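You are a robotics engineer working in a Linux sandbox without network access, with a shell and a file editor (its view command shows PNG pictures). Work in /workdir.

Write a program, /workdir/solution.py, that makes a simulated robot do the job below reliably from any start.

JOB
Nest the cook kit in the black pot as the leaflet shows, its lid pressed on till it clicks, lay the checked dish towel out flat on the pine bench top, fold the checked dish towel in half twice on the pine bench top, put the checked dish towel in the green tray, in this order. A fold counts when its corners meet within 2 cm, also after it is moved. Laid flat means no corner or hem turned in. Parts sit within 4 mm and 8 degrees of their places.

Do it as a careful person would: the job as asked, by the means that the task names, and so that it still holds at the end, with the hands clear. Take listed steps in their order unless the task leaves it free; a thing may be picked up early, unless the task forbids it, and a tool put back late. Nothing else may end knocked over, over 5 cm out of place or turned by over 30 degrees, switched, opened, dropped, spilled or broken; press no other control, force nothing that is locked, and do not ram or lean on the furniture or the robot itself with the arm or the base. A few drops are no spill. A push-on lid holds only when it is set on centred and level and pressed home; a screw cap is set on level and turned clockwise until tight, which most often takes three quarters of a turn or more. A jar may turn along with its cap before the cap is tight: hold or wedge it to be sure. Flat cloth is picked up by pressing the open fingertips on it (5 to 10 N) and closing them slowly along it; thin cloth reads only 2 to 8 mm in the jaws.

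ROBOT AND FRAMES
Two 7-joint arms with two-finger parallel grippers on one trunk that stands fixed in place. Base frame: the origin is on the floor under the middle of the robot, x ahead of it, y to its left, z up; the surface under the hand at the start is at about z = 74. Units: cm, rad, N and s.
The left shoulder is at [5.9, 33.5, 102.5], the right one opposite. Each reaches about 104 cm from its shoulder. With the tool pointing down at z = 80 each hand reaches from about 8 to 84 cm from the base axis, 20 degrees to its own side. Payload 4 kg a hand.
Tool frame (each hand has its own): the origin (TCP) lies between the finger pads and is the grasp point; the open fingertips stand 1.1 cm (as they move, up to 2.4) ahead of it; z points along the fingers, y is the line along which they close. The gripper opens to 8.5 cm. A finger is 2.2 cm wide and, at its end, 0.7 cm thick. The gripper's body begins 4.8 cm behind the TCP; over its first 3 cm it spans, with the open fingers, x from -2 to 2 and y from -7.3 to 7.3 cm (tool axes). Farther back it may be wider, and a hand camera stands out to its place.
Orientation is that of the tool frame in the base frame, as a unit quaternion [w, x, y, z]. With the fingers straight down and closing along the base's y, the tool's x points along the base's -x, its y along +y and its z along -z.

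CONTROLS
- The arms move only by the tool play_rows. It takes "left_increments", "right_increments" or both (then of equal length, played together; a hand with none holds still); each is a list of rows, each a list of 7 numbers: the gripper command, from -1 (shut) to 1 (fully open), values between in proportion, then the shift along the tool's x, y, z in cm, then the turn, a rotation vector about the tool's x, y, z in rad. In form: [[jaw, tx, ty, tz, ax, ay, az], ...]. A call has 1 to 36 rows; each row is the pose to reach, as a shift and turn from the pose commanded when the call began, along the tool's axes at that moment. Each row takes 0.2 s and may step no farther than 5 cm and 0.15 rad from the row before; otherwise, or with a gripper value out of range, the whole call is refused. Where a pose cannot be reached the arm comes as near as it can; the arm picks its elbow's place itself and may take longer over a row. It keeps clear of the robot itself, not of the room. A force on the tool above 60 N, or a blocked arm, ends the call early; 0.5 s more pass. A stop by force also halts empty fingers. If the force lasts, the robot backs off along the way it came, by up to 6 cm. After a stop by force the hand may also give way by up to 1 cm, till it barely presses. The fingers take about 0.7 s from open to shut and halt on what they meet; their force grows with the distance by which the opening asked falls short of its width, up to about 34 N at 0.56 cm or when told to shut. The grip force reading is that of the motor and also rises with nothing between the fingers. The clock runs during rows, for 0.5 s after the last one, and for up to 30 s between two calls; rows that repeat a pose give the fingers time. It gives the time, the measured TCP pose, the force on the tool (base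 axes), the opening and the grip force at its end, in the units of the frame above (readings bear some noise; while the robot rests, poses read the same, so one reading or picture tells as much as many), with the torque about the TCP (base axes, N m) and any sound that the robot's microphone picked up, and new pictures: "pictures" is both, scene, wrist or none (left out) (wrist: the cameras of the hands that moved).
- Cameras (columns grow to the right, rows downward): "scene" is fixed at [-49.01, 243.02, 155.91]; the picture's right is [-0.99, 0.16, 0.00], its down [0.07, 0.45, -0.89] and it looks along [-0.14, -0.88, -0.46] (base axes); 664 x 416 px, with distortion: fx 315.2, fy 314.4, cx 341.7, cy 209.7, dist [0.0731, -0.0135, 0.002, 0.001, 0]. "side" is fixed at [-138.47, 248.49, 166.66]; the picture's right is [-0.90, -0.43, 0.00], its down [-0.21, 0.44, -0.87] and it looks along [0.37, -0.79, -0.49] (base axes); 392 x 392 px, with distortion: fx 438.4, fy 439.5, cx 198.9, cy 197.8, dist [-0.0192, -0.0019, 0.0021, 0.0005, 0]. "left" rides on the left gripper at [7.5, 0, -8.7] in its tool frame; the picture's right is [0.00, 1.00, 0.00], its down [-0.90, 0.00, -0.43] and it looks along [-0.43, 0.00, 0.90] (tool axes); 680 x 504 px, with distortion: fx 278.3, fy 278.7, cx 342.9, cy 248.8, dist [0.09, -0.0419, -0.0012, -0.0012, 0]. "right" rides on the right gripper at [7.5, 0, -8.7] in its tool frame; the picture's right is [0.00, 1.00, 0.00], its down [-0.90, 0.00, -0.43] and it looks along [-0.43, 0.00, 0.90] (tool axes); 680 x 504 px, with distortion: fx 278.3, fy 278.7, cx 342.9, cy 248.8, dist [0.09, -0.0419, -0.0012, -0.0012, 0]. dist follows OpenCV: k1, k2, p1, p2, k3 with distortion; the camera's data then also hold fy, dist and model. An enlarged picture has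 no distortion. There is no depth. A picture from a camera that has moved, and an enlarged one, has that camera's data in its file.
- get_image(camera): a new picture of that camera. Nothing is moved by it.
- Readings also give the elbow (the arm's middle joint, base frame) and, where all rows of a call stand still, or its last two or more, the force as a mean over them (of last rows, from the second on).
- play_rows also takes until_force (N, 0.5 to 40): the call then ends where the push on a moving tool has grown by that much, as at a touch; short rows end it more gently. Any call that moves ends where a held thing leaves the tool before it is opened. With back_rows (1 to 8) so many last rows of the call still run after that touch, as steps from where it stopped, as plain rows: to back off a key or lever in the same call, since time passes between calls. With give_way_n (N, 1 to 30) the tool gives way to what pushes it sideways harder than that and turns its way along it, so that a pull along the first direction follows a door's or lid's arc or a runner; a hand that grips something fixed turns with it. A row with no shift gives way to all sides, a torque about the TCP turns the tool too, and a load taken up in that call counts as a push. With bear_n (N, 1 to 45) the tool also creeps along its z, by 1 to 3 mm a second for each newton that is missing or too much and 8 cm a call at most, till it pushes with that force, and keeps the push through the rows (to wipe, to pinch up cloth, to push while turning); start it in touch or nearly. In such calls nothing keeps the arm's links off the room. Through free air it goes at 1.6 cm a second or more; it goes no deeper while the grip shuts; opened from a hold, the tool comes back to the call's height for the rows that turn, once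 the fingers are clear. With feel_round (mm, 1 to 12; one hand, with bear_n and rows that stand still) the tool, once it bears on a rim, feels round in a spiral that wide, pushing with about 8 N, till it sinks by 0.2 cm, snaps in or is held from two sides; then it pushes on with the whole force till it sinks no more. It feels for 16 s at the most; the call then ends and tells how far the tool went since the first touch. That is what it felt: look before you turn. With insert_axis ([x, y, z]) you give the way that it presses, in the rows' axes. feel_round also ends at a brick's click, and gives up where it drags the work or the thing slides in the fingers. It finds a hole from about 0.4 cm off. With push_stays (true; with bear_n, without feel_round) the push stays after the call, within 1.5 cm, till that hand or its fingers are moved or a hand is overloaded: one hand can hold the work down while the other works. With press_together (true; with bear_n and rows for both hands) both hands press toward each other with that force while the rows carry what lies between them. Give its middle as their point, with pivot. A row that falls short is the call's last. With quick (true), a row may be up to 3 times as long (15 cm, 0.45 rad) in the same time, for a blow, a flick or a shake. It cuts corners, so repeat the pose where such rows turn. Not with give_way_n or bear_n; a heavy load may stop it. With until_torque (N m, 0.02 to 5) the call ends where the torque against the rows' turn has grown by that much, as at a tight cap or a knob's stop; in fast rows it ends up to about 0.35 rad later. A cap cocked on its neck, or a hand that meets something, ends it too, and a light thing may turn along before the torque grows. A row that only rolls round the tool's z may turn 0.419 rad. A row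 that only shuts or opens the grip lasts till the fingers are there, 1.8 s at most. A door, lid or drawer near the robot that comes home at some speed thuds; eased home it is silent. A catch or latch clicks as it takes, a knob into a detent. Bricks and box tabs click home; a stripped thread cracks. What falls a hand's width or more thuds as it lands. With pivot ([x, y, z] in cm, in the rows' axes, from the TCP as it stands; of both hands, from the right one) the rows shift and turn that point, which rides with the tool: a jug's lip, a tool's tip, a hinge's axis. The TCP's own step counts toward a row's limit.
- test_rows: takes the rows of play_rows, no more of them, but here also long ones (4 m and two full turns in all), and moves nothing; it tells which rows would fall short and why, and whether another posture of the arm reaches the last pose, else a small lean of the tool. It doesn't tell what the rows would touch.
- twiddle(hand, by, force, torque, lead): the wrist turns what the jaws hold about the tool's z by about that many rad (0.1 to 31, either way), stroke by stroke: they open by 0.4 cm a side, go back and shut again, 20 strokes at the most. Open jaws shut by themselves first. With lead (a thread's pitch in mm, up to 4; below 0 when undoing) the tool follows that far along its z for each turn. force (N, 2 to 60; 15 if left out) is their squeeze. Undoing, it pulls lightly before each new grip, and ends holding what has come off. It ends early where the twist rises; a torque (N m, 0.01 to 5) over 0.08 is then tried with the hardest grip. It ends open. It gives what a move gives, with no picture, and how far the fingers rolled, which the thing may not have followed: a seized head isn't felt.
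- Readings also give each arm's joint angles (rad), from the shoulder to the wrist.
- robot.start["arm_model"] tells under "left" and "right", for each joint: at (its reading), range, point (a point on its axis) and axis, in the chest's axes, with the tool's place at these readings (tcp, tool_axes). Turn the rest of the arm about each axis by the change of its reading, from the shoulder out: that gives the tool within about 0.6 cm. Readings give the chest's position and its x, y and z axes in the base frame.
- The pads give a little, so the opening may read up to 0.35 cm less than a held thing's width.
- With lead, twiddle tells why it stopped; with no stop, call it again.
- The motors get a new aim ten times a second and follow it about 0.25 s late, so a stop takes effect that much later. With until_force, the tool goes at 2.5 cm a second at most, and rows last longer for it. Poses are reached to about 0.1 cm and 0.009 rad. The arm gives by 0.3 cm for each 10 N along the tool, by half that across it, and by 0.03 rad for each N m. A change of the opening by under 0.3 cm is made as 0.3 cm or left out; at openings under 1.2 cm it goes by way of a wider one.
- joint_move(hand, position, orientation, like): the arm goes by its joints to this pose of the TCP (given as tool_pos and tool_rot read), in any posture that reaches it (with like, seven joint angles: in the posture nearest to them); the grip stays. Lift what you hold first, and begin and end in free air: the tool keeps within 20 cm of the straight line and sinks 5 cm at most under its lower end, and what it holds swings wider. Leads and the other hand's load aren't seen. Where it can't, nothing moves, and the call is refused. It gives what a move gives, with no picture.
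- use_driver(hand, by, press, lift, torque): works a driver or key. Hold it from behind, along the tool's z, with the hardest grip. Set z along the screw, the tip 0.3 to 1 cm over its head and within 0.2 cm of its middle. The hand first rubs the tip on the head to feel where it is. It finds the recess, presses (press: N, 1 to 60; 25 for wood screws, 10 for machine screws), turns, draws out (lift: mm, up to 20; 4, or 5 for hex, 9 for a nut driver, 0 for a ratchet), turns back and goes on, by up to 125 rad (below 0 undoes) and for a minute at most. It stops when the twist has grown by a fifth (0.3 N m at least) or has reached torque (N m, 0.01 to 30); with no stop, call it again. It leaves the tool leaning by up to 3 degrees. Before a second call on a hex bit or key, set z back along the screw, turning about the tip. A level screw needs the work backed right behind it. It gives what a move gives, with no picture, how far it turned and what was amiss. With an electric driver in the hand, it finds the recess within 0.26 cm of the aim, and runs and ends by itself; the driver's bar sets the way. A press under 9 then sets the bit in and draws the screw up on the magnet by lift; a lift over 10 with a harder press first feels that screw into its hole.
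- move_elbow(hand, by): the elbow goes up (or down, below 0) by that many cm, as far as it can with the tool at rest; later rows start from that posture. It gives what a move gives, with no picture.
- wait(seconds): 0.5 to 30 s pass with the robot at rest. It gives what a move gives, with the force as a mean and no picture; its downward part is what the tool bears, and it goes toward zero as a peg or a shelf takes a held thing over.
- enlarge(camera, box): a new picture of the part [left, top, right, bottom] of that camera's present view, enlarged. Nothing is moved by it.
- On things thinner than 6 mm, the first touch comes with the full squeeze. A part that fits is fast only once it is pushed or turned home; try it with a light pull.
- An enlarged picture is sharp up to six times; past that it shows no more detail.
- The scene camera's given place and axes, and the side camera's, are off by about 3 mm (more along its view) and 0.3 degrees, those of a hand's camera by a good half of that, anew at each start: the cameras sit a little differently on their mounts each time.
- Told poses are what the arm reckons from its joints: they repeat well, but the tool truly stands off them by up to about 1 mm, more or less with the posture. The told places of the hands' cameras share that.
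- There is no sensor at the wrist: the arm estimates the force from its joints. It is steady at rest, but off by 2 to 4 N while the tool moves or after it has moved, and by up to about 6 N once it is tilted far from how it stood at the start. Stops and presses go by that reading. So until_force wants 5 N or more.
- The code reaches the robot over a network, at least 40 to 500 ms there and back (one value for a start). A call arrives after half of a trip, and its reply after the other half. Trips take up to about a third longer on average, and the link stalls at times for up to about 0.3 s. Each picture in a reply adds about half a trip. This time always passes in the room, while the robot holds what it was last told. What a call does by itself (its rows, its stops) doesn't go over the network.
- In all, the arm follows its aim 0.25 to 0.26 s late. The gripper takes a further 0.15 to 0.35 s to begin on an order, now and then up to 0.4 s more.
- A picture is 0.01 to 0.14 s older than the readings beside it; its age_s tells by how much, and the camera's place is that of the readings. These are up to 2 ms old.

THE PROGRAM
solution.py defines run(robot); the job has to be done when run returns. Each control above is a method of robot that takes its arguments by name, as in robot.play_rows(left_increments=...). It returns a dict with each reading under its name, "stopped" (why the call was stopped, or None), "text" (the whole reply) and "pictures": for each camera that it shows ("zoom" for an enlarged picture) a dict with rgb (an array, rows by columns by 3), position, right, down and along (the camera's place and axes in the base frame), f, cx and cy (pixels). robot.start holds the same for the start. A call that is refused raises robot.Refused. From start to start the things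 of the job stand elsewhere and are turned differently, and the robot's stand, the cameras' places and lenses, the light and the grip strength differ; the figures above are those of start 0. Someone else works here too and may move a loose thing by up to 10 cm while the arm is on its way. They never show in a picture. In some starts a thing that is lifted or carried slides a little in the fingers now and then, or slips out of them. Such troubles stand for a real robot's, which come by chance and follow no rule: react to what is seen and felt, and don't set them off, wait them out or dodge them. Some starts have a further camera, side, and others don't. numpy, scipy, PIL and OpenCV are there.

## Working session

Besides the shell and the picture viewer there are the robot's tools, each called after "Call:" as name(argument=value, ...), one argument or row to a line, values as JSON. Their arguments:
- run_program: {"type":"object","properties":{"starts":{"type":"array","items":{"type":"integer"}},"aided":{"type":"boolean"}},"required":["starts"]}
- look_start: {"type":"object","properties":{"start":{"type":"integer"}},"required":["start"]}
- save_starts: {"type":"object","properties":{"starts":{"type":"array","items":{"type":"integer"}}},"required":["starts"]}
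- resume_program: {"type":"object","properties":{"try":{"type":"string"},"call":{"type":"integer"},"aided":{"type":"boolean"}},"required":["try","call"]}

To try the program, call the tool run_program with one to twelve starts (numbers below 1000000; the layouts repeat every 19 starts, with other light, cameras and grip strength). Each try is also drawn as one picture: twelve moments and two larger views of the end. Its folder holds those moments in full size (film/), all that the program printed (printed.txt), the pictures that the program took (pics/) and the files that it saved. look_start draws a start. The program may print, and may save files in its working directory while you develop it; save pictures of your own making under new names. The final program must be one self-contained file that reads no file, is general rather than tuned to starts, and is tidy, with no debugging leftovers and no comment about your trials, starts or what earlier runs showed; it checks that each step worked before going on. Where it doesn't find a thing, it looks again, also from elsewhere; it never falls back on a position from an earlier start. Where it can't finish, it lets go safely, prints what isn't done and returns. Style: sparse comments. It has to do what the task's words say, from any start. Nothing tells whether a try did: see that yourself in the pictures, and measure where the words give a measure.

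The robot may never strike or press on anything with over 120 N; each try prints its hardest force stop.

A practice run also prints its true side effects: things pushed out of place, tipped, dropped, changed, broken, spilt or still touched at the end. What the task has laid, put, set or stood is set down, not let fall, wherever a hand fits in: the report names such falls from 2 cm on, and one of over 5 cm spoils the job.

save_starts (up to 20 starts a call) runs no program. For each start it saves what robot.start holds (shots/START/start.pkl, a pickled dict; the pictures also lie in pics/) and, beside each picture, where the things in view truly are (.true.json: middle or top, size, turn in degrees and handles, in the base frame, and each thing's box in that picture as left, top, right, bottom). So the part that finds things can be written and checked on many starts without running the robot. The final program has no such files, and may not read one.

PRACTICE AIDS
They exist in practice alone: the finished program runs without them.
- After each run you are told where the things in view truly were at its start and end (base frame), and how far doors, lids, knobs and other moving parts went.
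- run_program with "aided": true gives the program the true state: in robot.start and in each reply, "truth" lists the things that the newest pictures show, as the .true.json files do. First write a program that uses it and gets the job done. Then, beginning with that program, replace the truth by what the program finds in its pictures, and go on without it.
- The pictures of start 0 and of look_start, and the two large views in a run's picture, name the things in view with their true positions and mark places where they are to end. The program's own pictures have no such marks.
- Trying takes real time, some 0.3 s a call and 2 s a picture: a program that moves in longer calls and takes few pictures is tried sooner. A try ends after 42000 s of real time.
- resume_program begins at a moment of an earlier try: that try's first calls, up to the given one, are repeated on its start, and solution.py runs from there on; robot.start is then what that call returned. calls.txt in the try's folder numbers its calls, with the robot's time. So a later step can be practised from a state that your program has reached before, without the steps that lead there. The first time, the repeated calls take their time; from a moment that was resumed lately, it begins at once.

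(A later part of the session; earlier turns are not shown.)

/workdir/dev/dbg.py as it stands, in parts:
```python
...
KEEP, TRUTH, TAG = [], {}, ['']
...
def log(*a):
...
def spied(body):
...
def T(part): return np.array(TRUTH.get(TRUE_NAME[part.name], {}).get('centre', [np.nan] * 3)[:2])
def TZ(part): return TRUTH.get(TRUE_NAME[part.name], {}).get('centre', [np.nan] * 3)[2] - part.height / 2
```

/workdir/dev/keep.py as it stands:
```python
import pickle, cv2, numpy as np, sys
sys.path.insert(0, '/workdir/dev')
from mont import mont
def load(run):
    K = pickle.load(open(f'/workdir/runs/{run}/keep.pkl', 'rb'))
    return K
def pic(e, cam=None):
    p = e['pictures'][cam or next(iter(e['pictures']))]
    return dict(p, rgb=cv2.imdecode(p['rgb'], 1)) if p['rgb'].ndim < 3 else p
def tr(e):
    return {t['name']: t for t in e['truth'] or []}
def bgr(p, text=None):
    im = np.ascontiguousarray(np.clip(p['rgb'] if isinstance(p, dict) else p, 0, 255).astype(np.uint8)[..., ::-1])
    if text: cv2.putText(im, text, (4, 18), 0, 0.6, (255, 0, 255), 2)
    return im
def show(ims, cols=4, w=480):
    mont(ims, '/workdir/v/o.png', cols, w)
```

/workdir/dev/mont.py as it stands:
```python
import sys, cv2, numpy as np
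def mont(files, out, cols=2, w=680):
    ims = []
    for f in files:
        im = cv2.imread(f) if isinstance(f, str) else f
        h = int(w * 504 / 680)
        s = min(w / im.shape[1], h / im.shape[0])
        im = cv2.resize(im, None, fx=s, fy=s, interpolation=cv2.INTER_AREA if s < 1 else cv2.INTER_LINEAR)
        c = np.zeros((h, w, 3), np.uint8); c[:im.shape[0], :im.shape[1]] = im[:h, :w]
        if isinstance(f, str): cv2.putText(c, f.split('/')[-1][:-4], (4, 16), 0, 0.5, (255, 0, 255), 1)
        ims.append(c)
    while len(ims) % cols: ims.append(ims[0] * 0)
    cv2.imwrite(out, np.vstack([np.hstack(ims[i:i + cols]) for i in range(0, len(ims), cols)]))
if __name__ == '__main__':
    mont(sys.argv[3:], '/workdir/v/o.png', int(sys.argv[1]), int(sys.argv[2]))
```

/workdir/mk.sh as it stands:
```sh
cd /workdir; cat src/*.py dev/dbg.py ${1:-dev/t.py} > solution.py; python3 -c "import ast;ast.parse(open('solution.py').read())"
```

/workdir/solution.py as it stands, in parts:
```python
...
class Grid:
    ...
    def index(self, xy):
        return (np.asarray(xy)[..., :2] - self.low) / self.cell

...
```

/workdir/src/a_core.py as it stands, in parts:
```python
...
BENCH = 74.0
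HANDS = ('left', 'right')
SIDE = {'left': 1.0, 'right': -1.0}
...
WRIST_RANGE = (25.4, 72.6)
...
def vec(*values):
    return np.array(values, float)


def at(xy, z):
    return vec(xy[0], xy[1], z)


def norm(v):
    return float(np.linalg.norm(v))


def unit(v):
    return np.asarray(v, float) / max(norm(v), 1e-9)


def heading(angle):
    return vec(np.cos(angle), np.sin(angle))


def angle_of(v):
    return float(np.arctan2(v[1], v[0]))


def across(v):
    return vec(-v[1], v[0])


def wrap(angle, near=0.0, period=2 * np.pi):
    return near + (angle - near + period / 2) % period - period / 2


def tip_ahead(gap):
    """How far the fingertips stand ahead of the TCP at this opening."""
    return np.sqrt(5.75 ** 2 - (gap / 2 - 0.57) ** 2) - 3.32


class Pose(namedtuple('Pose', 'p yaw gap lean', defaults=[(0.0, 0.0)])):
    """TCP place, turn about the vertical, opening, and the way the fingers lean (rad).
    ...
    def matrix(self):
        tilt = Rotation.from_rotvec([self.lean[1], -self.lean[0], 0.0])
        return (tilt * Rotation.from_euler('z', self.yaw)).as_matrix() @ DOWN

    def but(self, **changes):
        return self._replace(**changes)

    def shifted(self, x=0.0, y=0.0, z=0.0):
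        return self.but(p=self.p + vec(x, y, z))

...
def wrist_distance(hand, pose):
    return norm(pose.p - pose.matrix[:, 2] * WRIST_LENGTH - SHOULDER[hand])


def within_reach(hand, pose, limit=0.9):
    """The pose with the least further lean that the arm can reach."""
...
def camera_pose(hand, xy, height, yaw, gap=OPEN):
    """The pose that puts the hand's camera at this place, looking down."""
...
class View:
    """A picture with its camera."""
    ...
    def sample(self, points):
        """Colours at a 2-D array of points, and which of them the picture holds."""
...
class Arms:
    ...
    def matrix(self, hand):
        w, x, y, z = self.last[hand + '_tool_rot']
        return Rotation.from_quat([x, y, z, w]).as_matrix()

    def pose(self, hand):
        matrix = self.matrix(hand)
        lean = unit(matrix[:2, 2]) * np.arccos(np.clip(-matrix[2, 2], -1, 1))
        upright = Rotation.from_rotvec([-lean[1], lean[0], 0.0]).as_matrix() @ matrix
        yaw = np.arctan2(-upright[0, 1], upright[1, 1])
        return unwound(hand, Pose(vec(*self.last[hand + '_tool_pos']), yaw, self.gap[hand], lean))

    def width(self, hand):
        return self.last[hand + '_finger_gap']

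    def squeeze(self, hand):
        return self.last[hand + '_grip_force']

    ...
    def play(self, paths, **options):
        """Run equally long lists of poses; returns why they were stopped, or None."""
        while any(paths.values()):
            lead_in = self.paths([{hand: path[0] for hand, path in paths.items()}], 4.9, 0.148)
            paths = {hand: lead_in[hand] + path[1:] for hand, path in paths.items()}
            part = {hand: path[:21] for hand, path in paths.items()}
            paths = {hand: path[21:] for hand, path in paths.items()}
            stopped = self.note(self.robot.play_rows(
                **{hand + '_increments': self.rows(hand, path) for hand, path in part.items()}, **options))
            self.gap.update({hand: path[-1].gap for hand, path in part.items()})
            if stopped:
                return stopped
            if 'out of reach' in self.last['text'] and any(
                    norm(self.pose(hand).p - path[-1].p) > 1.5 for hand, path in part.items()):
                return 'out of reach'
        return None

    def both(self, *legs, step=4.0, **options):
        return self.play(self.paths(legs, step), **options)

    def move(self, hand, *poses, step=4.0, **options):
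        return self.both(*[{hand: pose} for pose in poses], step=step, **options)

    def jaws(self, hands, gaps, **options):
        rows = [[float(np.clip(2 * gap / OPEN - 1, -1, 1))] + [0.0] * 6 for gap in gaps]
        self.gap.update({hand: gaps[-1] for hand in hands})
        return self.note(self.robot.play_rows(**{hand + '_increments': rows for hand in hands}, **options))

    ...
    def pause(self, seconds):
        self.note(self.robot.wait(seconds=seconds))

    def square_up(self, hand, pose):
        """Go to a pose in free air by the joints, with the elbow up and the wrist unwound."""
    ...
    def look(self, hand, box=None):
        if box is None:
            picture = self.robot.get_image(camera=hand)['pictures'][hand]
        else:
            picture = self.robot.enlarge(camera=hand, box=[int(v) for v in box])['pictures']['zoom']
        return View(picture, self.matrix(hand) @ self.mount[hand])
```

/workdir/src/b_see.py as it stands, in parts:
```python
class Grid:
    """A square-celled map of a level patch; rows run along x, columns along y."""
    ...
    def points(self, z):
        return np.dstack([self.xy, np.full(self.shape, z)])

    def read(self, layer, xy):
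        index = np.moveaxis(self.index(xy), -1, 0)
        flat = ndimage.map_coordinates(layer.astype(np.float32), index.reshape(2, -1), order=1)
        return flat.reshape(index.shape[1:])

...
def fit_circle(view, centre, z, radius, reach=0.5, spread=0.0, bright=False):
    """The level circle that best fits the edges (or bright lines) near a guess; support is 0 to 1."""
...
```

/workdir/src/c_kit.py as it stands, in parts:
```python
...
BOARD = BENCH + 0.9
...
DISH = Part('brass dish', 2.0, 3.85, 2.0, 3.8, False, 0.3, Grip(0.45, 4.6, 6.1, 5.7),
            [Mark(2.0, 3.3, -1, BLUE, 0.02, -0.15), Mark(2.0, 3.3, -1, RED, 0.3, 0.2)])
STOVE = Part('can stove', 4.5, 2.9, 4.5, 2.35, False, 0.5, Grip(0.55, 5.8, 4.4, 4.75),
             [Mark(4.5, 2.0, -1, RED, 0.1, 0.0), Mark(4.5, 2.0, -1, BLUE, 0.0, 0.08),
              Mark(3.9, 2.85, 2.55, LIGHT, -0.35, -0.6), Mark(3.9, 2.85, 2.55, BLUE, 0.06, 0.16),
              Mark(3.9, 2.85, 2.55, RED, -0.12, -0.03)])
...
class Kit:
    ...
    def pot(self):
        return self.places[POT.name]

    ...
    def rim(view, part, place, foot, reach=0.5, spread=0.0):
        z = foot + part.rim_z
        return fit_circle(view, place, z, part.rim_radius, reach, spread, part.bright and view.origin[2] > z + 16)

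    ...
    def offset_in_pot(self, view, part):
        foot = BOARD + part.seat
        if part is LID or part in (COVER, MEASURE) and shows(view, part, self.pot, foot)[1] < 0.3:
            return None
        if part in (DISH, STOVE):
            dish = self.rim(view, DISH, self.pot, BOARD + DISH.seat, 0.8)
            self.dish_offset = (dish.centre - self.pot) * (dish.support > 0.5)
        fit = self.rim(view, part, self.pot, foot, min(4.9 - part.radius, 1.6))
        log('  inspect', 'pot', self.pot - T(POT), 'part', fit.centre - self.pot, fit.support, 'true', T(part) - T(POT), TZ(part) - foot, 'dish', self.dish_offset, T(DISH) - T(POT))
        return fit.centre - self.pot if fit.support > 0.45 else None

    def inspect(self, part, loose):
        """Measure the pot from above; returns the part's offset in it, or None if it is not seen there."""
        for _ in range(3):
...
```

```bash
cd /workdir; tail -22 runs/026_start49/log.txt | head -13 | cut -c1-190; echo; grep -v "holds\|width\| pot \[" runs/026_start42/log.txt | cut -c1-150; echo; grep -h " pot \[.*true \[[^ ]* [^ ]*$" runs/026*/log.txt | grep -v inspect| awk '{print $7}' | sort | head -3; python3 -c "
import sys; sys.path.insert(0,'dev')
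from keep import *
K=load('026_start49')
show([bgr(pic(e),str(i)) for i,e in enumerate(K) if i>=len(K)-9],3,480)
"
```

```text
[54 99s p17]   inspect pot [0.15, 0.11] part [-0.32, 0.34] 0.73 true [-0.2, 0.2] 0.00 dish [-0.33, 0.33] [-0.2, 0.2]
[56 101s p18] locate can stove [0.07, 0.13] 0.78 74.90 0.94
[59 106s p19]   hover [-0.18, 0.02] 0.67 true [-0.07, -0.13] yaw 2.93 [0.0, 0.0]
[63 113s p19]   width 4.60 17.80
[64 115s p19]    !! heard: thud
[64 115s p19]    !! stopped in row 6 (left hand): the held thing left the tool; the commanded pose is now the measured one
[70 126s p20]   inspect pot [0.21, 0.14] part [-0.27, -1.07] 0.35 true [-17.7, 7.1] -0.45 dish [-0.33, 0.3] [-0.2, 0.2]
[72 128s p21] locate can stove [-1.41, -0.4] 0.22 74.90 0.00
[84 153s p27] Traceback (most recent call last):
  File "solution.py", line 792, in run
    body(SPY[0])
    ~~~~^^^^^^^^
  File "solution.py", line 808, in body

[13 33s p6] locate windscreen ring [-0.12, 0.18] 0.73 74.90 0.94
[16 37s p7]   hover [-0.05, 0.02] 0.68 true [0.12, -0.18] yaw 2.89 [0.0, 0.0]
[28 55s p10]   lowered 0.14
[34 62s p12] locate brass dish [-0.23, 0.03] 0.64 74.90 0.95
[37 67s p13]   hover [-0.06, 0.06] 0.60 true [0.23, -0.03] yaw 2.76 [0.0, 0.0]
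[47 81s p16]   lowered 1.92
[54 88s p18] locate can stove [-0.1, 0.16] 0.79 74.90 0.94
[57 92s p19]   hover [-0.06, -0.06] 0.70 true [0.1, -0.16] yaw 2.83 [0.0, 0.0]
[69 112s p20]   lowered -0.02
[76 122s p22]   hover [-0.21, 0.0] 0.82 true [0.01, -0.18] yaw 2.70 [0.0, 0.0]
[88 144s p23]   lowered 0.03
[95 153s p25]   hover [-0.21, 0.01] 0.81 true [0.08, -0.17] yaw 2.70 [0.0, 0.0]
[108 177s p26]   lowered -0.07
[115 187s p28]   hover [-0.17, 0.02] 0.82 true [0.12, -0.24] yaw 2.70 [0.0, 0.0]
[128 208s p29]   lowered 0.04
[134 216s p31] locate flame cover [-0.12, 0.17] 0.65 74.90 0.91
[137 220s p32]   hover [-0.17, 0.06] 0.54 true [0.12, -0.17] yaw 2.67 [0.0, 0.0]
[146 233s p33]   lowered 0.07
[152 239s p35] locate fuel measure [-0.08, 0.16] 0.78 74.90 0.96
[155 244s p36]   hover [-0.1, -0.07] 0.46 true [0.08, -0.16] yaw 3.27 [0.0, 0.0]
[163 256s p37]   lowered -0.00
[169 263s p39] locate lid [-0.11, 0.26] 0.61 74.90 0.83
[172 269s p40]   hover [-0.08, 0.0] 0.52 true [0.11, -0.26] yaw 2.59 [0.0, 0.0]
[182 282s p41]   lid 0.07 [0.1, 0.0] 82.10
[183 285s p41]    !! heard: snap
[187 291s p42] mount [-0.31, -0.02, -0.16]

0.57
0.57
0.58
```

View /workdir/v/o.png

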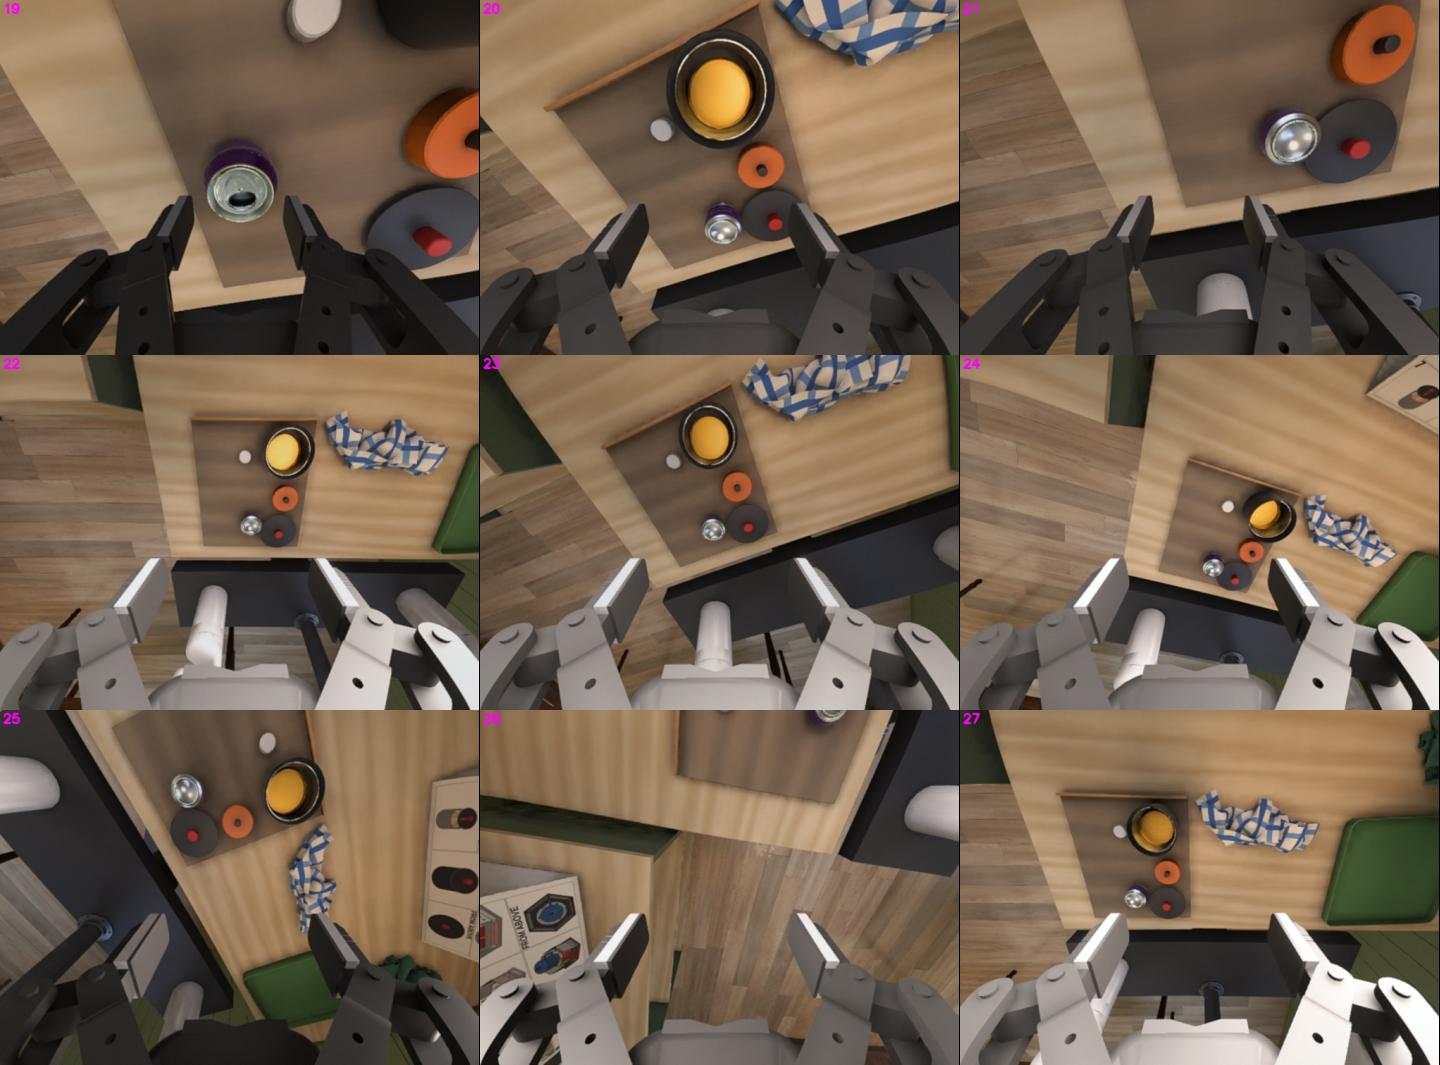

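```bash
cd /workdir; for d in runs/026*; do echo $d $(grep width $d/log.txt | awk '{print $5"/"$6}'); done; grep -h "inspect" runs/026_start42/log.txt | cut -c1-170; python3 -c "
import sys; sys.path.insert(0,'dev')
from keep import *
K=load('021_start1')
ims=[]
for e in K:
    if 'stove' in e['tag'] and e['tag'].split()[0] in ('near','gripped','lifted'): ims.append(cv2.resize(bgr(pic(e))[160:380,220:460],None,fx=3,fy=3,interpolation=cv2.INTER_CUBIC))
show(ims,3,600)
"; sed -n 60,66p runs/026_start49/calls.txt
```

```text
runs/026_start41 4.75/17.90 4.75/17.10 1.40/26.60 1.40/26.30 2.81/18.00 2.81/16.90 2.12/27.30 2.12/27.20
runs/026_start42 4.64/20.70 4.64/20.70 4.64/16.40 4.64/16.40 4.75/16.10 4.75/15.90 4.75/16.50 4.75/16.70 1.36/43.70 1.36/44.00 2.75/16.70 2.75/17.50 2.11/43.60 2.11/43.40
runs/026_start44 4.67/17.30 4.67/17.50 1.35/31.30 1.35/32.30 2.80/18.00 2.80/17.50 2.15/31.80 2.15/31.20
runs/026_start45 4.72/5.20 4.72/5.30 1.35/21.70 1.35/22.10 2.81/20.90 2.81/20.30 2.13/21.30 2.13/21.40
runs/026_start47 4.62/17.60 4.62/17.80 1.36/30.90 1.36/30.60 2.75/18.00 2.75/18.40 2.11/30.60 2.11/30.80
runs/026_start49 4.60/17.80
[32 59s p11]   inspect pot [-0.08, 0.24] part [0.02, -0.02] 0.85 true [0.0, 0.0] 0.00 dish [0.0, 0.0] [-24.3, 16.8]
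[52 86s p17]   inspect pot [-0.06, 0.16] part [0.22, 0.39] 0.72 true [0.1, 0.1] 0.00 dish [0.22, 0.39] [0.1, 0.1]
[73 118s p21]   inspect pot [-0.04, 0.17] part [0.12, 0.11] 0.84 true [0.1, 0.1] 0.05 dish [0.07, 0.4] [0.1, 0.0]
[92 149s p24]   inspect pot [-0.03, 0.2] part [0.05, 0.07] 0.82 true [0.1, 0.1] 0.05 dish [0.11, 0.26] [0.1, 0.0]
[112 183s p27]   inspect pot [-0.06, 0.19] part [0.04, 0.05] 0.82 true [0.1, 0.0] 0.05 dish [0.07, 0.27] [0.1, 0.1]
[132 214s p30]   inspect pot [-0.06, 0.21] part [0.02, 0.08] 0.84 true [0.0, 0.1] 0.05 dish [0.08, 0.22] [0.1, 0.0]
[150 237s p34]   inspect pot [-0.03, 0.18] part [-0.07, 0.13] 0.79 true [0.0, 0.1] 0.00 dish [0.08, 0.22] [0.1, 0.0]
[167 260s p38]   inspect pot [-0.06, 0.18] part [0.02, 0.06] 0.62 true [0.0, 0.1] 0.00 dish [0.08, 0.22] [0.1, 0.0]
60 108.0 s play_rows
61 110.3 s play_rows
62 111.5 s play_rows
63 113.2 s play_rows
64 115.1 s play_rows
65 117.7 s play_rows
66 120.5 s play_rows
```

View /workdir/v/o.png

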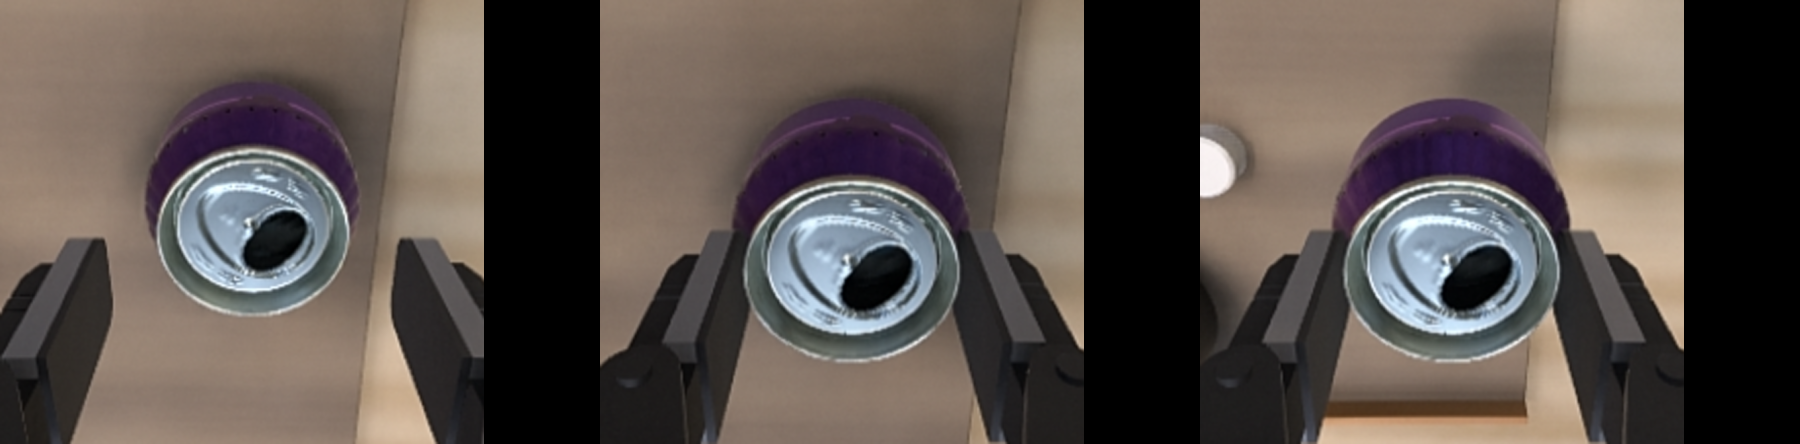

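```bash
cd /workdir; cat > dev/t.py <<'E'

def body(robot):
    a = Arms(robot); h = 'left'; a.pause(0.5); a.look(h)
    def rel(tag):
        a.look(h); log(tag, T(STOVE) - a.pose(h).p[:2], TZ(STOVE) - a.pose(h).p[2], TRUTH['purple can stove']['tilt'], a.width(h), a.squeeze(h))
    p = a.pose(h); g = p.but(p=at(T(STOVE), BOARD + 4.5 - 2.0 + tip_ahead(5.8)), gap=7.0)
    a.jaws([h], [7.0] * 2); a.move(h, g, step=0.5, until_force=5); a.jaws([h], [5.4] * 2); rel('grip')
    g = g.but(gap=5.4)
    a.move(h, g.shifted(z=1), step=0.5); rel('1')
    a.move(h, g.shifted(z=9), step=2.5); rel('9')
    for i in range(3):
        a.move(h, g.shifted(6, -8, 9), step=2.5); rel('there')
        a.move(h, g.shifted(z=9), step=2.5); rel('back')

run = spied(body)
E
sh mk.sh
```

```text
(no output)
```

Call:
resume_program(
  try="026_start49",
  call=59,
  aided=true,
)

```text
start 49: the program ran to its end; ended at 132 s after 22 calls; force stops 0; side effects: none; picture: runs/027_start49/film.png
truly, at the start (base frame, cm): windscreen ring middle [52.5, 32.8, 77.7], turned 109.0 degrees; brass dish middle [29.2, 30.9, 75.9], turned 162.0 degrees; purple can stove middle [41.5, 29.5, 77.2], turned -90.0 degrees; orange flame cover middle [41.3, 12.5, 76.7], turned -90.0 degrees; white fuel measure middle [51.2, 22.9, 75.7], turned -73.0 degrees; billy lid middle [31.4, 13.4, 76.3], turned -90.0 degrees; checked dish towel middle [52.0, -10.6, 76.6], its own corners [[53.3, -22.8, 74.1], [48.1, -13.0, 74.1], [60.4, 0.7, 74.1], [57.6, -11.8, 75.6]], 15% lying open; pine bench top top [61.5, -15.5, 74.0], turned 90.0 degrees; camp tray top [40.2, -44.9, 74.4], turned -87.0 degrees; cook kit board middle [42.5, 21.0, 75.0], turned -90.0 degrees; black billy pot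 middle [52.3, 13.8, 78.8], turned -90.0 degrees
truly, at the end (base frame, cm): windscreen ring middle [52.4, 14.0, 78.0], turned 109.0 degrees; brass dish middle [52.1, 14.2, 76.2], turned 162.0 degrees; purple can stove middle [38.1, 17.6, 77.2], turned 79.0 degrees; orange flame cover middle [41.3, 12.4, 76.7], turned -90.0 degrees; white fuel measure middle [51.2, 22.9, 75.7], turned -73.0 degrees; billy lid middle [31.4, 13.4, 76.3], turned -90.0 degrees; checked dish towel middle [52.0, -10.6, 76.6], its own corners [[53.3, -22.8, 74.1], [48.1, -13.0, 74.1], [60.4, 0.7, 74.1], [57.6, -11.8, 75.6]], 15% lying open; pine bench top top [61.5, -15.5, 74.0], turned 90.0 degrees; camp tray top [40.2, -44.9, 74.4], turned -87.0 degrees; cook kit board middle [42.5, 21.0, 75.0], turned -90.0 degrees; black billy pot middle [52.3, 14.0, 78.8], turned -91.0 degrees; green tray middle [40.2, -44.9, 75.5], turned -87.0 degrees
```

```bash
cd /workdir; cat runs/$(ls runs | tail -1)/log.txt | cut -c1-170
```

```text
[6 114s p2] grip [-0.05, -0.03] -4.37 0 5.69 20.60
[8 115s p3] 1 [-0.09, -0.02] -4.46 0 5.69 20.20
[9 118s p3]    !! stopped in row 4 (left hand): the held thing left the tool; the commanded pose is now the measured one
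[10 118s p4] 9 [-3.28, -11.83] -13.37 180 5.38 0.00
[12 120s p5] there [-9.42, -3.89] -13.42 180 5.38 0.00
[14 123s p6] back [-3.28, -11.9] -13.33 180 5.38 0.10
[16 125s p7] there [-9.56, -3.94] -13.42 180 5.38 0.00
[18 127s p8] back [-3.38, -11.91] -13.40 180 5.38 0.10
[20 129s p9] there [-9.43, -3.86] -13.32 180 5.38 0.00
[22 132s p10] back [-3.34, -11.91] -13.38 180 5.38 0.10
```

```bash
cd /workdir; cat > /tmp/c.py <<'E'
import sys,time,re,glob,os; sys.path.insert(0,'/workdir/dev')
exec(''.join(open('/workdir/src/'+f).read() for f in ('a_core.py','b_see.py','c_kit.py')))
from keep import *
items=[]
for d in sorted(glob.glob('/workdir/runs/02[56]*')):
    r=os.path.basename(d); K=load(r)
    for l in open(d+'/log.txt'):
        if 'inspect' in l: items.append(K[int(re.search(r'p(\d+)\]',l).group(1))])
R={}; ims=[]
for e in items:
    T=tr(e); c=np.array(T['black billy pot']['centre'][:2]); v=View(pic(e))
    isin=lambda n: n in T and norm(np.array(T[n]['centre'][:2])-c)<1
    if not isin('brass dish') or isin('orange flame cover'): continue
    st=isin('purple can stove'); pot=fit_circle(v,c,82.7,5,0.8,0.15); true=np.array(T['brass dish']['centre'][:2])-c
    g=Grid(c-5.5,c+5.5,0.04); ims.append(bgr(v.sample(g.points(77.2))[0]))
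    for z,r,sp in ((2.3,3.8,0),(2.3,3.65,0.25),(0.45,3.7,0.2),(0.45,3.7,0),(1.3,3.7,0.3)):
        f=fit_circle(v,pot.centre,BOARD+z,r,0.8,sp); R.setdefault((st,z,r,sp),[]).append((norm(f.centre-pot.centre-true),f.radius,f.support))
for k,x in sorted(R.items()): x=np.array(x); print(k,len(x),'err',np.round(np.percentile(x[:,0],[50,90,100]),2),'r',np.round(np.percentile(x[:,1],[0,50,100]),2),'sup',x[:,2].min().round(2))
show(ims[:16],8,220)
E
python3 /tmp/c.py
```

```text
(False, 0.45, 3.7, 0) 10 err [0.07 0.11 0.12] r [3.7 3.7 3.7] sup 0.52
(False, 0.45, 3.7, 0.2) 10 err [0.07 0.19 0.2 ] r [3.72 3.78 3.9 ] sup 0.66
(False, 1.3, 3.7, 0.3) 10 err [0.06 0.1  0.13] r [3.6  3.67 3.98] sup 0.73
(False, 2.3, 3.65, 0.25) 10 err [0.08 0.13 0.14] r [3.47 3.53 3.83] sup 0.74
(False, 2.3, 3.8, 0) 10 err [0.13 0.19 0.3 ] r [3.8 3.8 3.8] sup 0.68
(True, 0.45, 3.7, 0) 16 err [0.12 0.39 0.4 ] r [3.7 3.7 3.7] sup 0.65
(True, 0.45, 3.7, 0.2) 16 err [0.06 0.11 0.16] r [3.72 3.79 3.84] sup 0.78
(True, 1.3, 3.7, 0.3) 16 err [0.07 0.09 0.13] r [3.61 3.67 3.72] sup 0.79
(True, 2.3, 3.65, 0.25) 16 err [0.09 0.12 0.14] r [3.47 3.53 3.58] sup 0.79
(True, 2.3, 3.8, 0) 16 err [0.17 0.39 0.4 ] r [3.8 3.8 3.8] sup 0.64
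```

View /workdir/v/o.png

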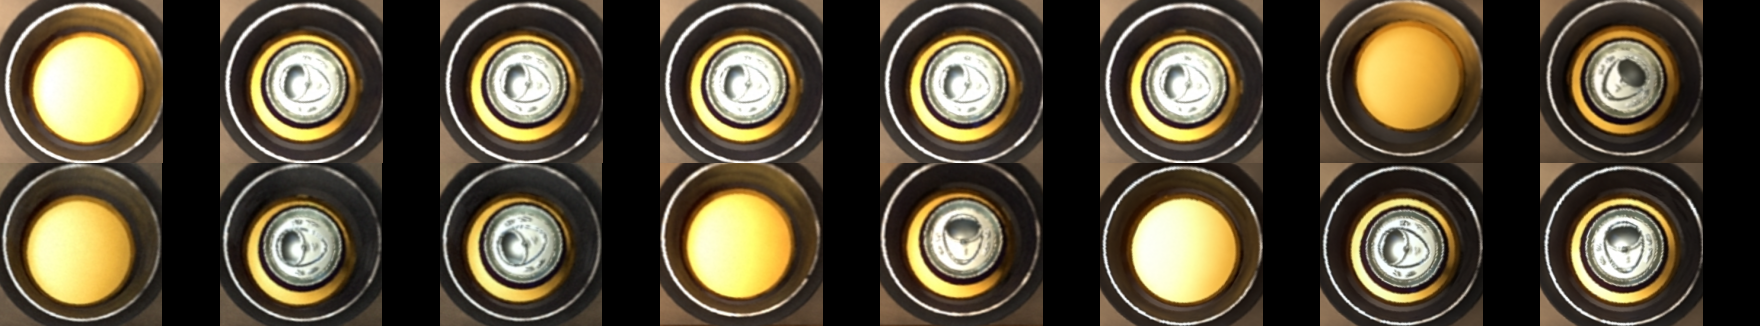

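```bash
cd /workdir; python3 - <<'E'
s=open('src/c_kit.py').read()
old=s[s.index("        if part in (DISH, STOVE):\n            dish = "):s.index("        log('  inspect'")]
s=s.replace(old,'''        fit = self.rim(view, part, self.pot, foot, min(4.9 - part.radius, 1.6))
        if part in (DISH, STOVE):
            dish = fit_circle(view, self.pot, BOARD + 1.3, 3.7, 0.8, 0.3)
            self.dish_offset = (dish.centre - self.pot) * (dish.support > 0.55)
            fit = dish if part is DISH else fit
''')
s=s.replace("return fit.centre - self.pot if fit.support > 0.45 else None","return fit.centre - self.pot if fit.support > (0.55 if part is DISH else 0.45) else None")
open('src/c_kit.py','w').write(s)
E
for r in 003 004 005 006 007 008 009 010; do echo $r $(ls runs/${r}_start0/pics/*.png | xargs -n1 basename | sed 's/.png//' | tr '\n' ' '); done; sed -n '/^def run/,$p' runs/007_start0/solution.py | head -50
```

```text
003 000_left 000_right 000_scene 000_side 001_right 004_right 006_right 009_left 009_scene
004 000_left 000_right 000_scene 000_side 007_right 015_left 015_right 016_left 016_right 017_zoom
005 010_left 010_scene 012_left 012_right 017_left 019_left 020_left 020_right 021_left 021_right 023_zoom
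006 026_zoom 032_left 037_left 039_left 039_right 040_left 040_right 042_zoom
007 044_zoom 047_right 052_left 052_right 056_left 056_right
008 058_left 058_right 065_left 065_right 070_left 077_left 077_right 078_left 078_right
009 067_left 067_right
010 059_left 059_right 072_left 080_left 080_right
def run(robot):
    b = Bot(robot)
    ym = -21
    b.go2((A(28, ym + 13.2, 119), down(0.78)), (A(28, ym - 13.2, 119), down()), step=2)
    b.last = robot.wait(seconds=1.5); b.pic('right'); b.towel('hang')
    b.go2((A(28, ym + 13.2, 114), down(0.78)), (A(28, ym - 13.2, 114), down()), step=2)
    b.go2((A(64, ym + 13.2, 80), down(0.78)), (A(64, ym - 13.2, 80), down()), step=2)
    b.go2((A(67, ym + 13.2, 77), down(0.78)), (A(67, ym - 13.2, 77), down()), step=2, pictures='wrist'); b.towel('laid')
    b.jaws('both', [4.5, 4.5])
    b.go2((A(60, ym + 20, 95), down(0)), (A(60, ym - 13.2, 95), down()))
    b.go2((A(50, 15, 105), down(0)), (A(52, ym, 110), down(0, -0.3), 8.5), pictures='wrist'); b.towel('free')
    b.save()
```

```bash
cd /workdir; python3 dev/mont.py 4 480 runs/003_start0/pics/009_left.png runs/004_start0/pics/016_right.png runs/004_start0/pics/017_zoom.png runs/005_start0/pics/021_right.png runs/005_start0/pics/023_zoom.png runs/006_start0/pics/026_zoom.png runs/006_start0/pics/040_right.png runs/006_start0/pics/042_zoom.png runs/007_start0/pics/044_zoom.png runs/007_start0/pics/056_right.png runs/008_start0/pics/078_right.png runs/009_start0/pics/067_right.png
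```

```text
(no output)
```

View /workdir/v/o.png

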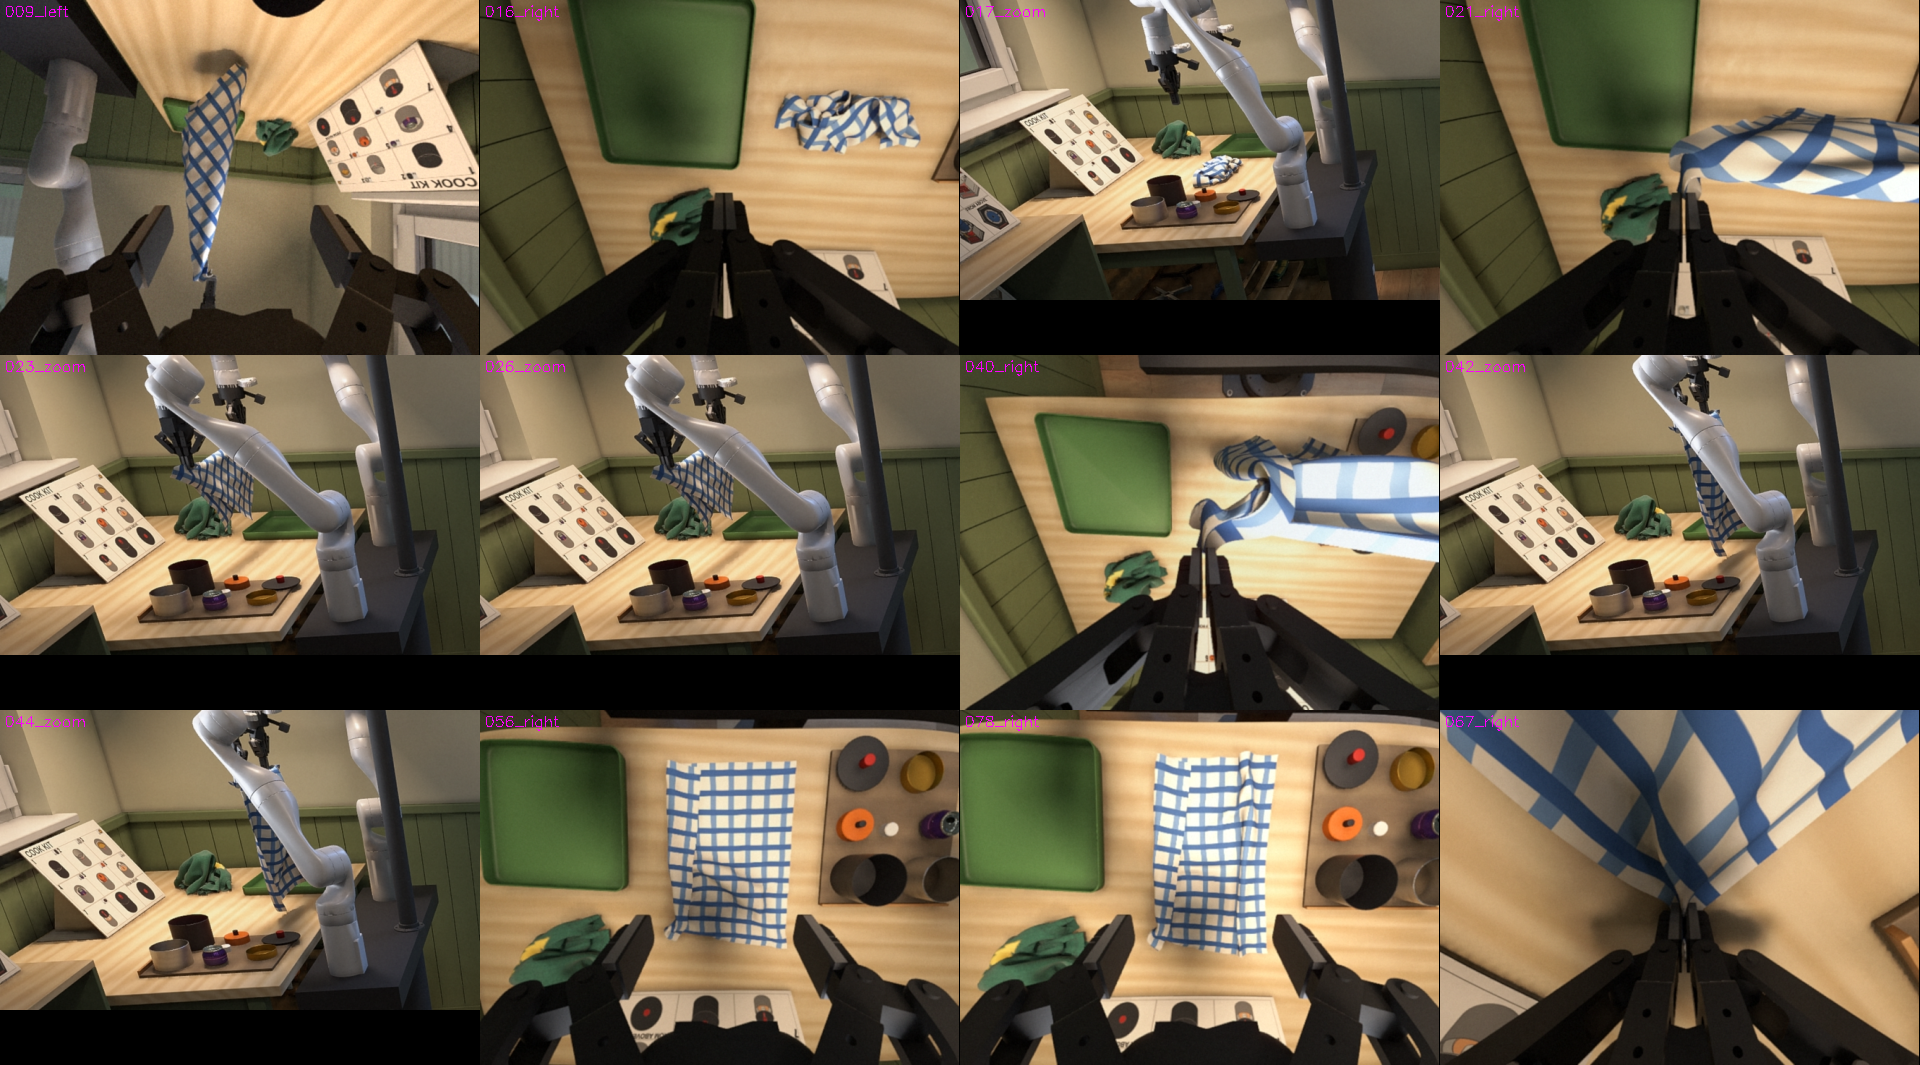

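```bash
cd /workdir; cat > /tmp/c.py <<'E'
import sys; sys.path.insert(0,'/workdir/dev')
exec(''.join(open('/workdir/src/'+f).read() for f in ('a_core.py','b_see.py')))
from keep import *
for r in ('009_start0','010_start0','011_start0','012_start0','013_start0','014_start0'):
    for i,e in enumerate(load(r)):
        t=tr(e).get('checked dish towel')
        if t and t['lies_open']>0.9: print(r,i,list(e['pictures']),t['lies_open'],t['own_corners'],np.round(pic(e,list(e['pictures'])[-1])['position']))
E
python3 /tmp/c.py
```

```text
Traceback (most recent call last):
  File "/tmp/c.py", line 5, in <module>
    for i,e in enumerate(load(r)):
                         ~~~~^^^
  File "/workdir/dev/keep.py", line 5, in load
    K = pickle.load(open(f'/workdir/runs/{run}/keep.pkl', 'rb'))
                    ~~~~^^^^^^^^^^^^^^^^^^^^^^^^^^^^^^^^^^^^^^^
FileNotFoundError: [Errno 2] No such file or directory: '/workdir/runs/009_start0/keep.pkl'
```

```bash
cd /workdir; sed -i "s/'009_start0',//" /tmp/c.py; python3 /tmp/c.py; sed -n '/^def run/,$p' runs/010_start0/solution.py | head -8;  sed -n '/^def run/,$p' runs/009_start0/solution.py | head -40
```

```text
010_start0 2 ['right', 'left'] 0.93 [[71.5, -38.9, 74.3], [70.0, -5.6, 75.1], [28.5, -5.7, 74.8], [28.3, -40.4, 74.1]] [ 45.   8. 114.]
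011_start0 0 ['right', 'left'] 0.93 [[71.5, -38.9, 74.3], [70.0, -5.6, 75.1], [28.5, -5.7, 74.8], [28.3, -40.4, 74.1]] [ 45.   8. 114.]
011_start0 1 ['right'] 0.93 [[71.5, -38.9, 74.3], [70.0, -5.6, 75.1], [28.5, -5.7, 74.8], [28.3, -40.4, 74.1]] [ 48. -18. 117.]
014_start0 0 ['right', 'left'] 0.93 [[71.5, -38.9, 74.3], [70.0, -5.6, 75.1], [28.5, -5.7, 74.8], [28.3, -40.4, 74.1]] [ 45.   8. 114.]
014_start0 1 ['right'] 0.93 [[71.5, -38.9, 74.3], [70.0, -5.6, 75.1], [28.5, -5.7, 74.8], [28.3, -40.4, 74.1]] [ 48. -18. 117.]
def run(robot):
    b = Bot(robot)
    C = b.towel()
    yl, yr = 2.36, -2.36
    pl = C[2][:2] + A(2.3, -2.3); pr = C[1][:2] + A(-2.3, -2.3)
    turn_to(b, {'left': (A(32, 0, 95), yl, 4.5), 'right': (A(62, -15, 95), yr, 4.5)})
    pinch2(b, (pl, pr), (yl, yr))
    u = A(0, -1)
def run(robot):
    b = Bot(robot)
    yl, yr = 2.36, 0.78
    u = A(0, -1)
    print(b.last['text'])
    L = b.line('left', A(30, -10, 100), tilt(down(yl), u, 0.5), n=7); R = b.line('right', A(67.6, -10, 100), tilt(down(yr), u, 0.3), n=7)
    print(robot.test_rows(left_increments=b.rows('left', L), right_increments=b.rows('right', R)))
    b.play({'left': L, 'right': R})
    print(b.last['text'])
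```

```bash
cd /workdir; cat > src/e_hands.py <<'E'


# ---------------------------------------------------------------- handling cloth

PRESS = 7.0

# Two pinches on a level line: its middle, its direction from the right hand to the left, its length,
# and how far the fingers lean back toward the cloth that trails behind it.
Line = namedtuple('Line', 'middle angle span tilt', defaults=[0.0])


def tip_pose(hand, tip, yaw, gap, lean=(0.0, 0.0)):
    """The pose that has the fingertips at this place, leaning further if it must to reach."""
    pose = Pose(tip, yaw, gap, lean)
    for _ in range(2):
        pose = within_reach(hand, pose.but(p=tip - pose.matrix[:, 2] * tip_ahead(gap), lean=lean))
    return pose.but(p=tip - pose.matrix[:, 2] * tip_ahead(gap))


def pinch_pose(hand, tip, yaw, gap):
    """Like tip_pose, but both fingertips stay level; None if that is out of reach."""
    for lean in sorted(np.arange(-0.6, 0.61, 0.04), key=abs):
        pose = Pose(tip, yaw, gap, lean * heading(yaw))
        pose = pose.but(p=tip + vec(0, 0, 1.1 * abs(np.sin(lean))) - pose.matrix[:, 2] * tip_ahead(gap))
        if WRIST_RANGE[0] <= wrist_distance(hand, pose) <= WRIST_RANGE[1]:
            return pose
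    return None


class Fingers:
    """Pinches, carries and lays cloth."""

    def __init__(self, arms):
        self.arms = arms

    def tip(self, hand):
        pose = self.arms.pose(hand)
        return pose.p + pose.matrix[:, 2] * tip_ahead(self.arms.width(hand))

    def holding(self, hand):
        return self.arms.width(hand) > 0.06

    def pinch(self, poses, press=PRESS):
        """From above the poses: press the open fingertips on the cloth and close them along it."""
        arms, hands = self.arms, list(poses)
        opening = max(pose.gap for pose in poses.values())
        arms.both({hand: within_reach(hand, pose.shifted(z=6)) for hand, pose in poses.items()},
                  {hand: pose.shifted(z=0.3) for hand, pose in poses.items()}, step=2.5)
        arms.jaws(hands, [opening] * 7, bear_n=press)
        arms.jaws(hands, [*np.linspace(opening, 0, 9)[1:], 0.0, 0.0], bear_n=press)
        arms.both({hand: arms.pose(hand).shifted(z=0.4) for hand in hands})
        arms.jaws(hands, [0.0] * 2)
        log('  pinched', [(arms.width(hand), arms.squeeze(hand)) for hand in hands])
        return all(self.holding(hand) for hand in hands)

    def line(self):
        left, right = self.tip('left'), self.tip('right')
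        return Line((left + right) / 2, wrap(angle_of(left - right), np.pi / 2), norm((left - right)[:2]))

    def carry(self, *lines, start=None, step=3.0):
        """Move both pinches through these lines; the hands turn with the line."""
        here = start or self.line()
        turn = {hand: self.arms.pose(hand).yaw - here.angle for hand in HANDS}
        paths = {hand: [] for hand in HANDS}
        for goal in lines:
            swing = abs(goal.angle - here.angle)
            length = norm(goal.middle - here.middle) + (swing * here.span + abs(goal.span - here.span)) / 2
            count = int(np.ceil(max(length / step, (swing + abs(goal.tilt - here.tilt)) / 0.09, 1)))
            for t in np.arange(1, count + 1) / count:
                middle, angle, span, tilt = (a + (b - a) * t for a, b in zip(here, goal))
                for hand in HANDS:
                    tip = middle + at(heading(angle), 0) * SIDE[hand] * span / 2
                    paths[hand].append(tip_pose(hand, tip, angle + turn[hand], 0.0, tilt * across(heading(angle))))
            here = goal
        return self.arms.play(paths)
E
python3 - <<'E'
s=open('/workdir/src/a_core.py').read()
old=s[s.index("        while any(paths.values()):"):s.index("            part = {hand: path[:21]")]
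s=s.replace(old,'''        while any(paths.values()):
            paths = self.paths([{hand: path[i] for hand, path in paths.items()}
                                for i in range(len(next(iter(paths.values()))))], 4.9, 0.148)
''')
open('/workdir/src/a_core.py','w').write(s)
E
cat >> dev/dbg.py <<'E'
def towel(tag=''):
    t = TRUTH['checked dish towel']; C = np.array(t['own_corners'])
    log(tag, 'towel', t['own_corners'], t['lies_open'], 'top', t['top_z'], 'sides', [norm(C[i] - C[i - 1]) for i in range(4)]); return C
E
cat > dev/t.py <<'E'

def body(robot):
    a = Arms(robot); a.pause(0.5); f = Fingers(a)
    def look(tag):
        a.both({'left': Pose(vec(45, 20, 108), np.pi, 4.5), 'right': camera_pose('right', (58, -22), 114, np.pi)})
        TAG[0] = tag; a.look('right'); return towel(tag)
    a.square_up('left', Pose(vec(45, 20, 108), np.pi, 4.5)); a.square_up('right', camera_pose('right', (58, -22), 114, np.pi))
    C = look('before')
    for trial in range(2):
        mid = C.mean(0)[:2]
        near = sorted(range(4), key=lambda i: C[i][0])[:2]; near.sort(key=lambda i: -C[i][1])
        far = sorted(range(4), key=lambda i: -C[i][0])[:2]; far.sort(key=lambda i: -C[i][1])
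        poses = {}
        for h, i in zip(HANDS, far):
            b = unit(unit(C[i - 1] - C[i]) + unit(C[(i + 1) % 4] - C[i]))[:2]
            poses[h] = pinch_pose(h, at(C[i][:2] + 3.2 * b, BENCH + 0.2), angle_of(b), 4.5)
        a.both({h: within_reach(h, p.shifted(z=14)) for h, p in poses.items()})
        f.pinch(poses)
        L = f.line(); log(L.middle, L.angle, L.span)
        span = 29.6
        hang = Line(vec(23, -21, 119), np.pi / 2, span)
        log(f.carry(Line(vec(45, -21, 105), np.pi / 2, span), hang)); a.pause(1.5); a.look('right'); towel('hang')
        tilt = (0.0, 0.6)[trial]
        log(f.carry(hang._replace(middle=vec(24, -21, 114)), Line(vec(63, -21, 78), np.pi / 2, span, tilt), Line(vec(68, -21, 75), np.pi / 2, span + 0.6, tilt), step=2))
        a.look('right'); towel('laid'); log([a.width(h) for h in HANDS])
        if trial == 0:
            a.jaws(HANDS, [0.0] * 6, bear_n=3); a.jaws(HANDS, list(np.linspace(0, 5.5, 8)), bear_n=3)
        else:
            a.jaws(HANDS, [3.0] * 2)
        a.both({h: a.pose(h).shifted(x=2, z=8) for h in HANDS}, step=2)
        C = look('free')
        a.look('right', (150, 0, 530, 300))

run = spied(body)
E
sh mk.sh
```

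```text
(no output)
```

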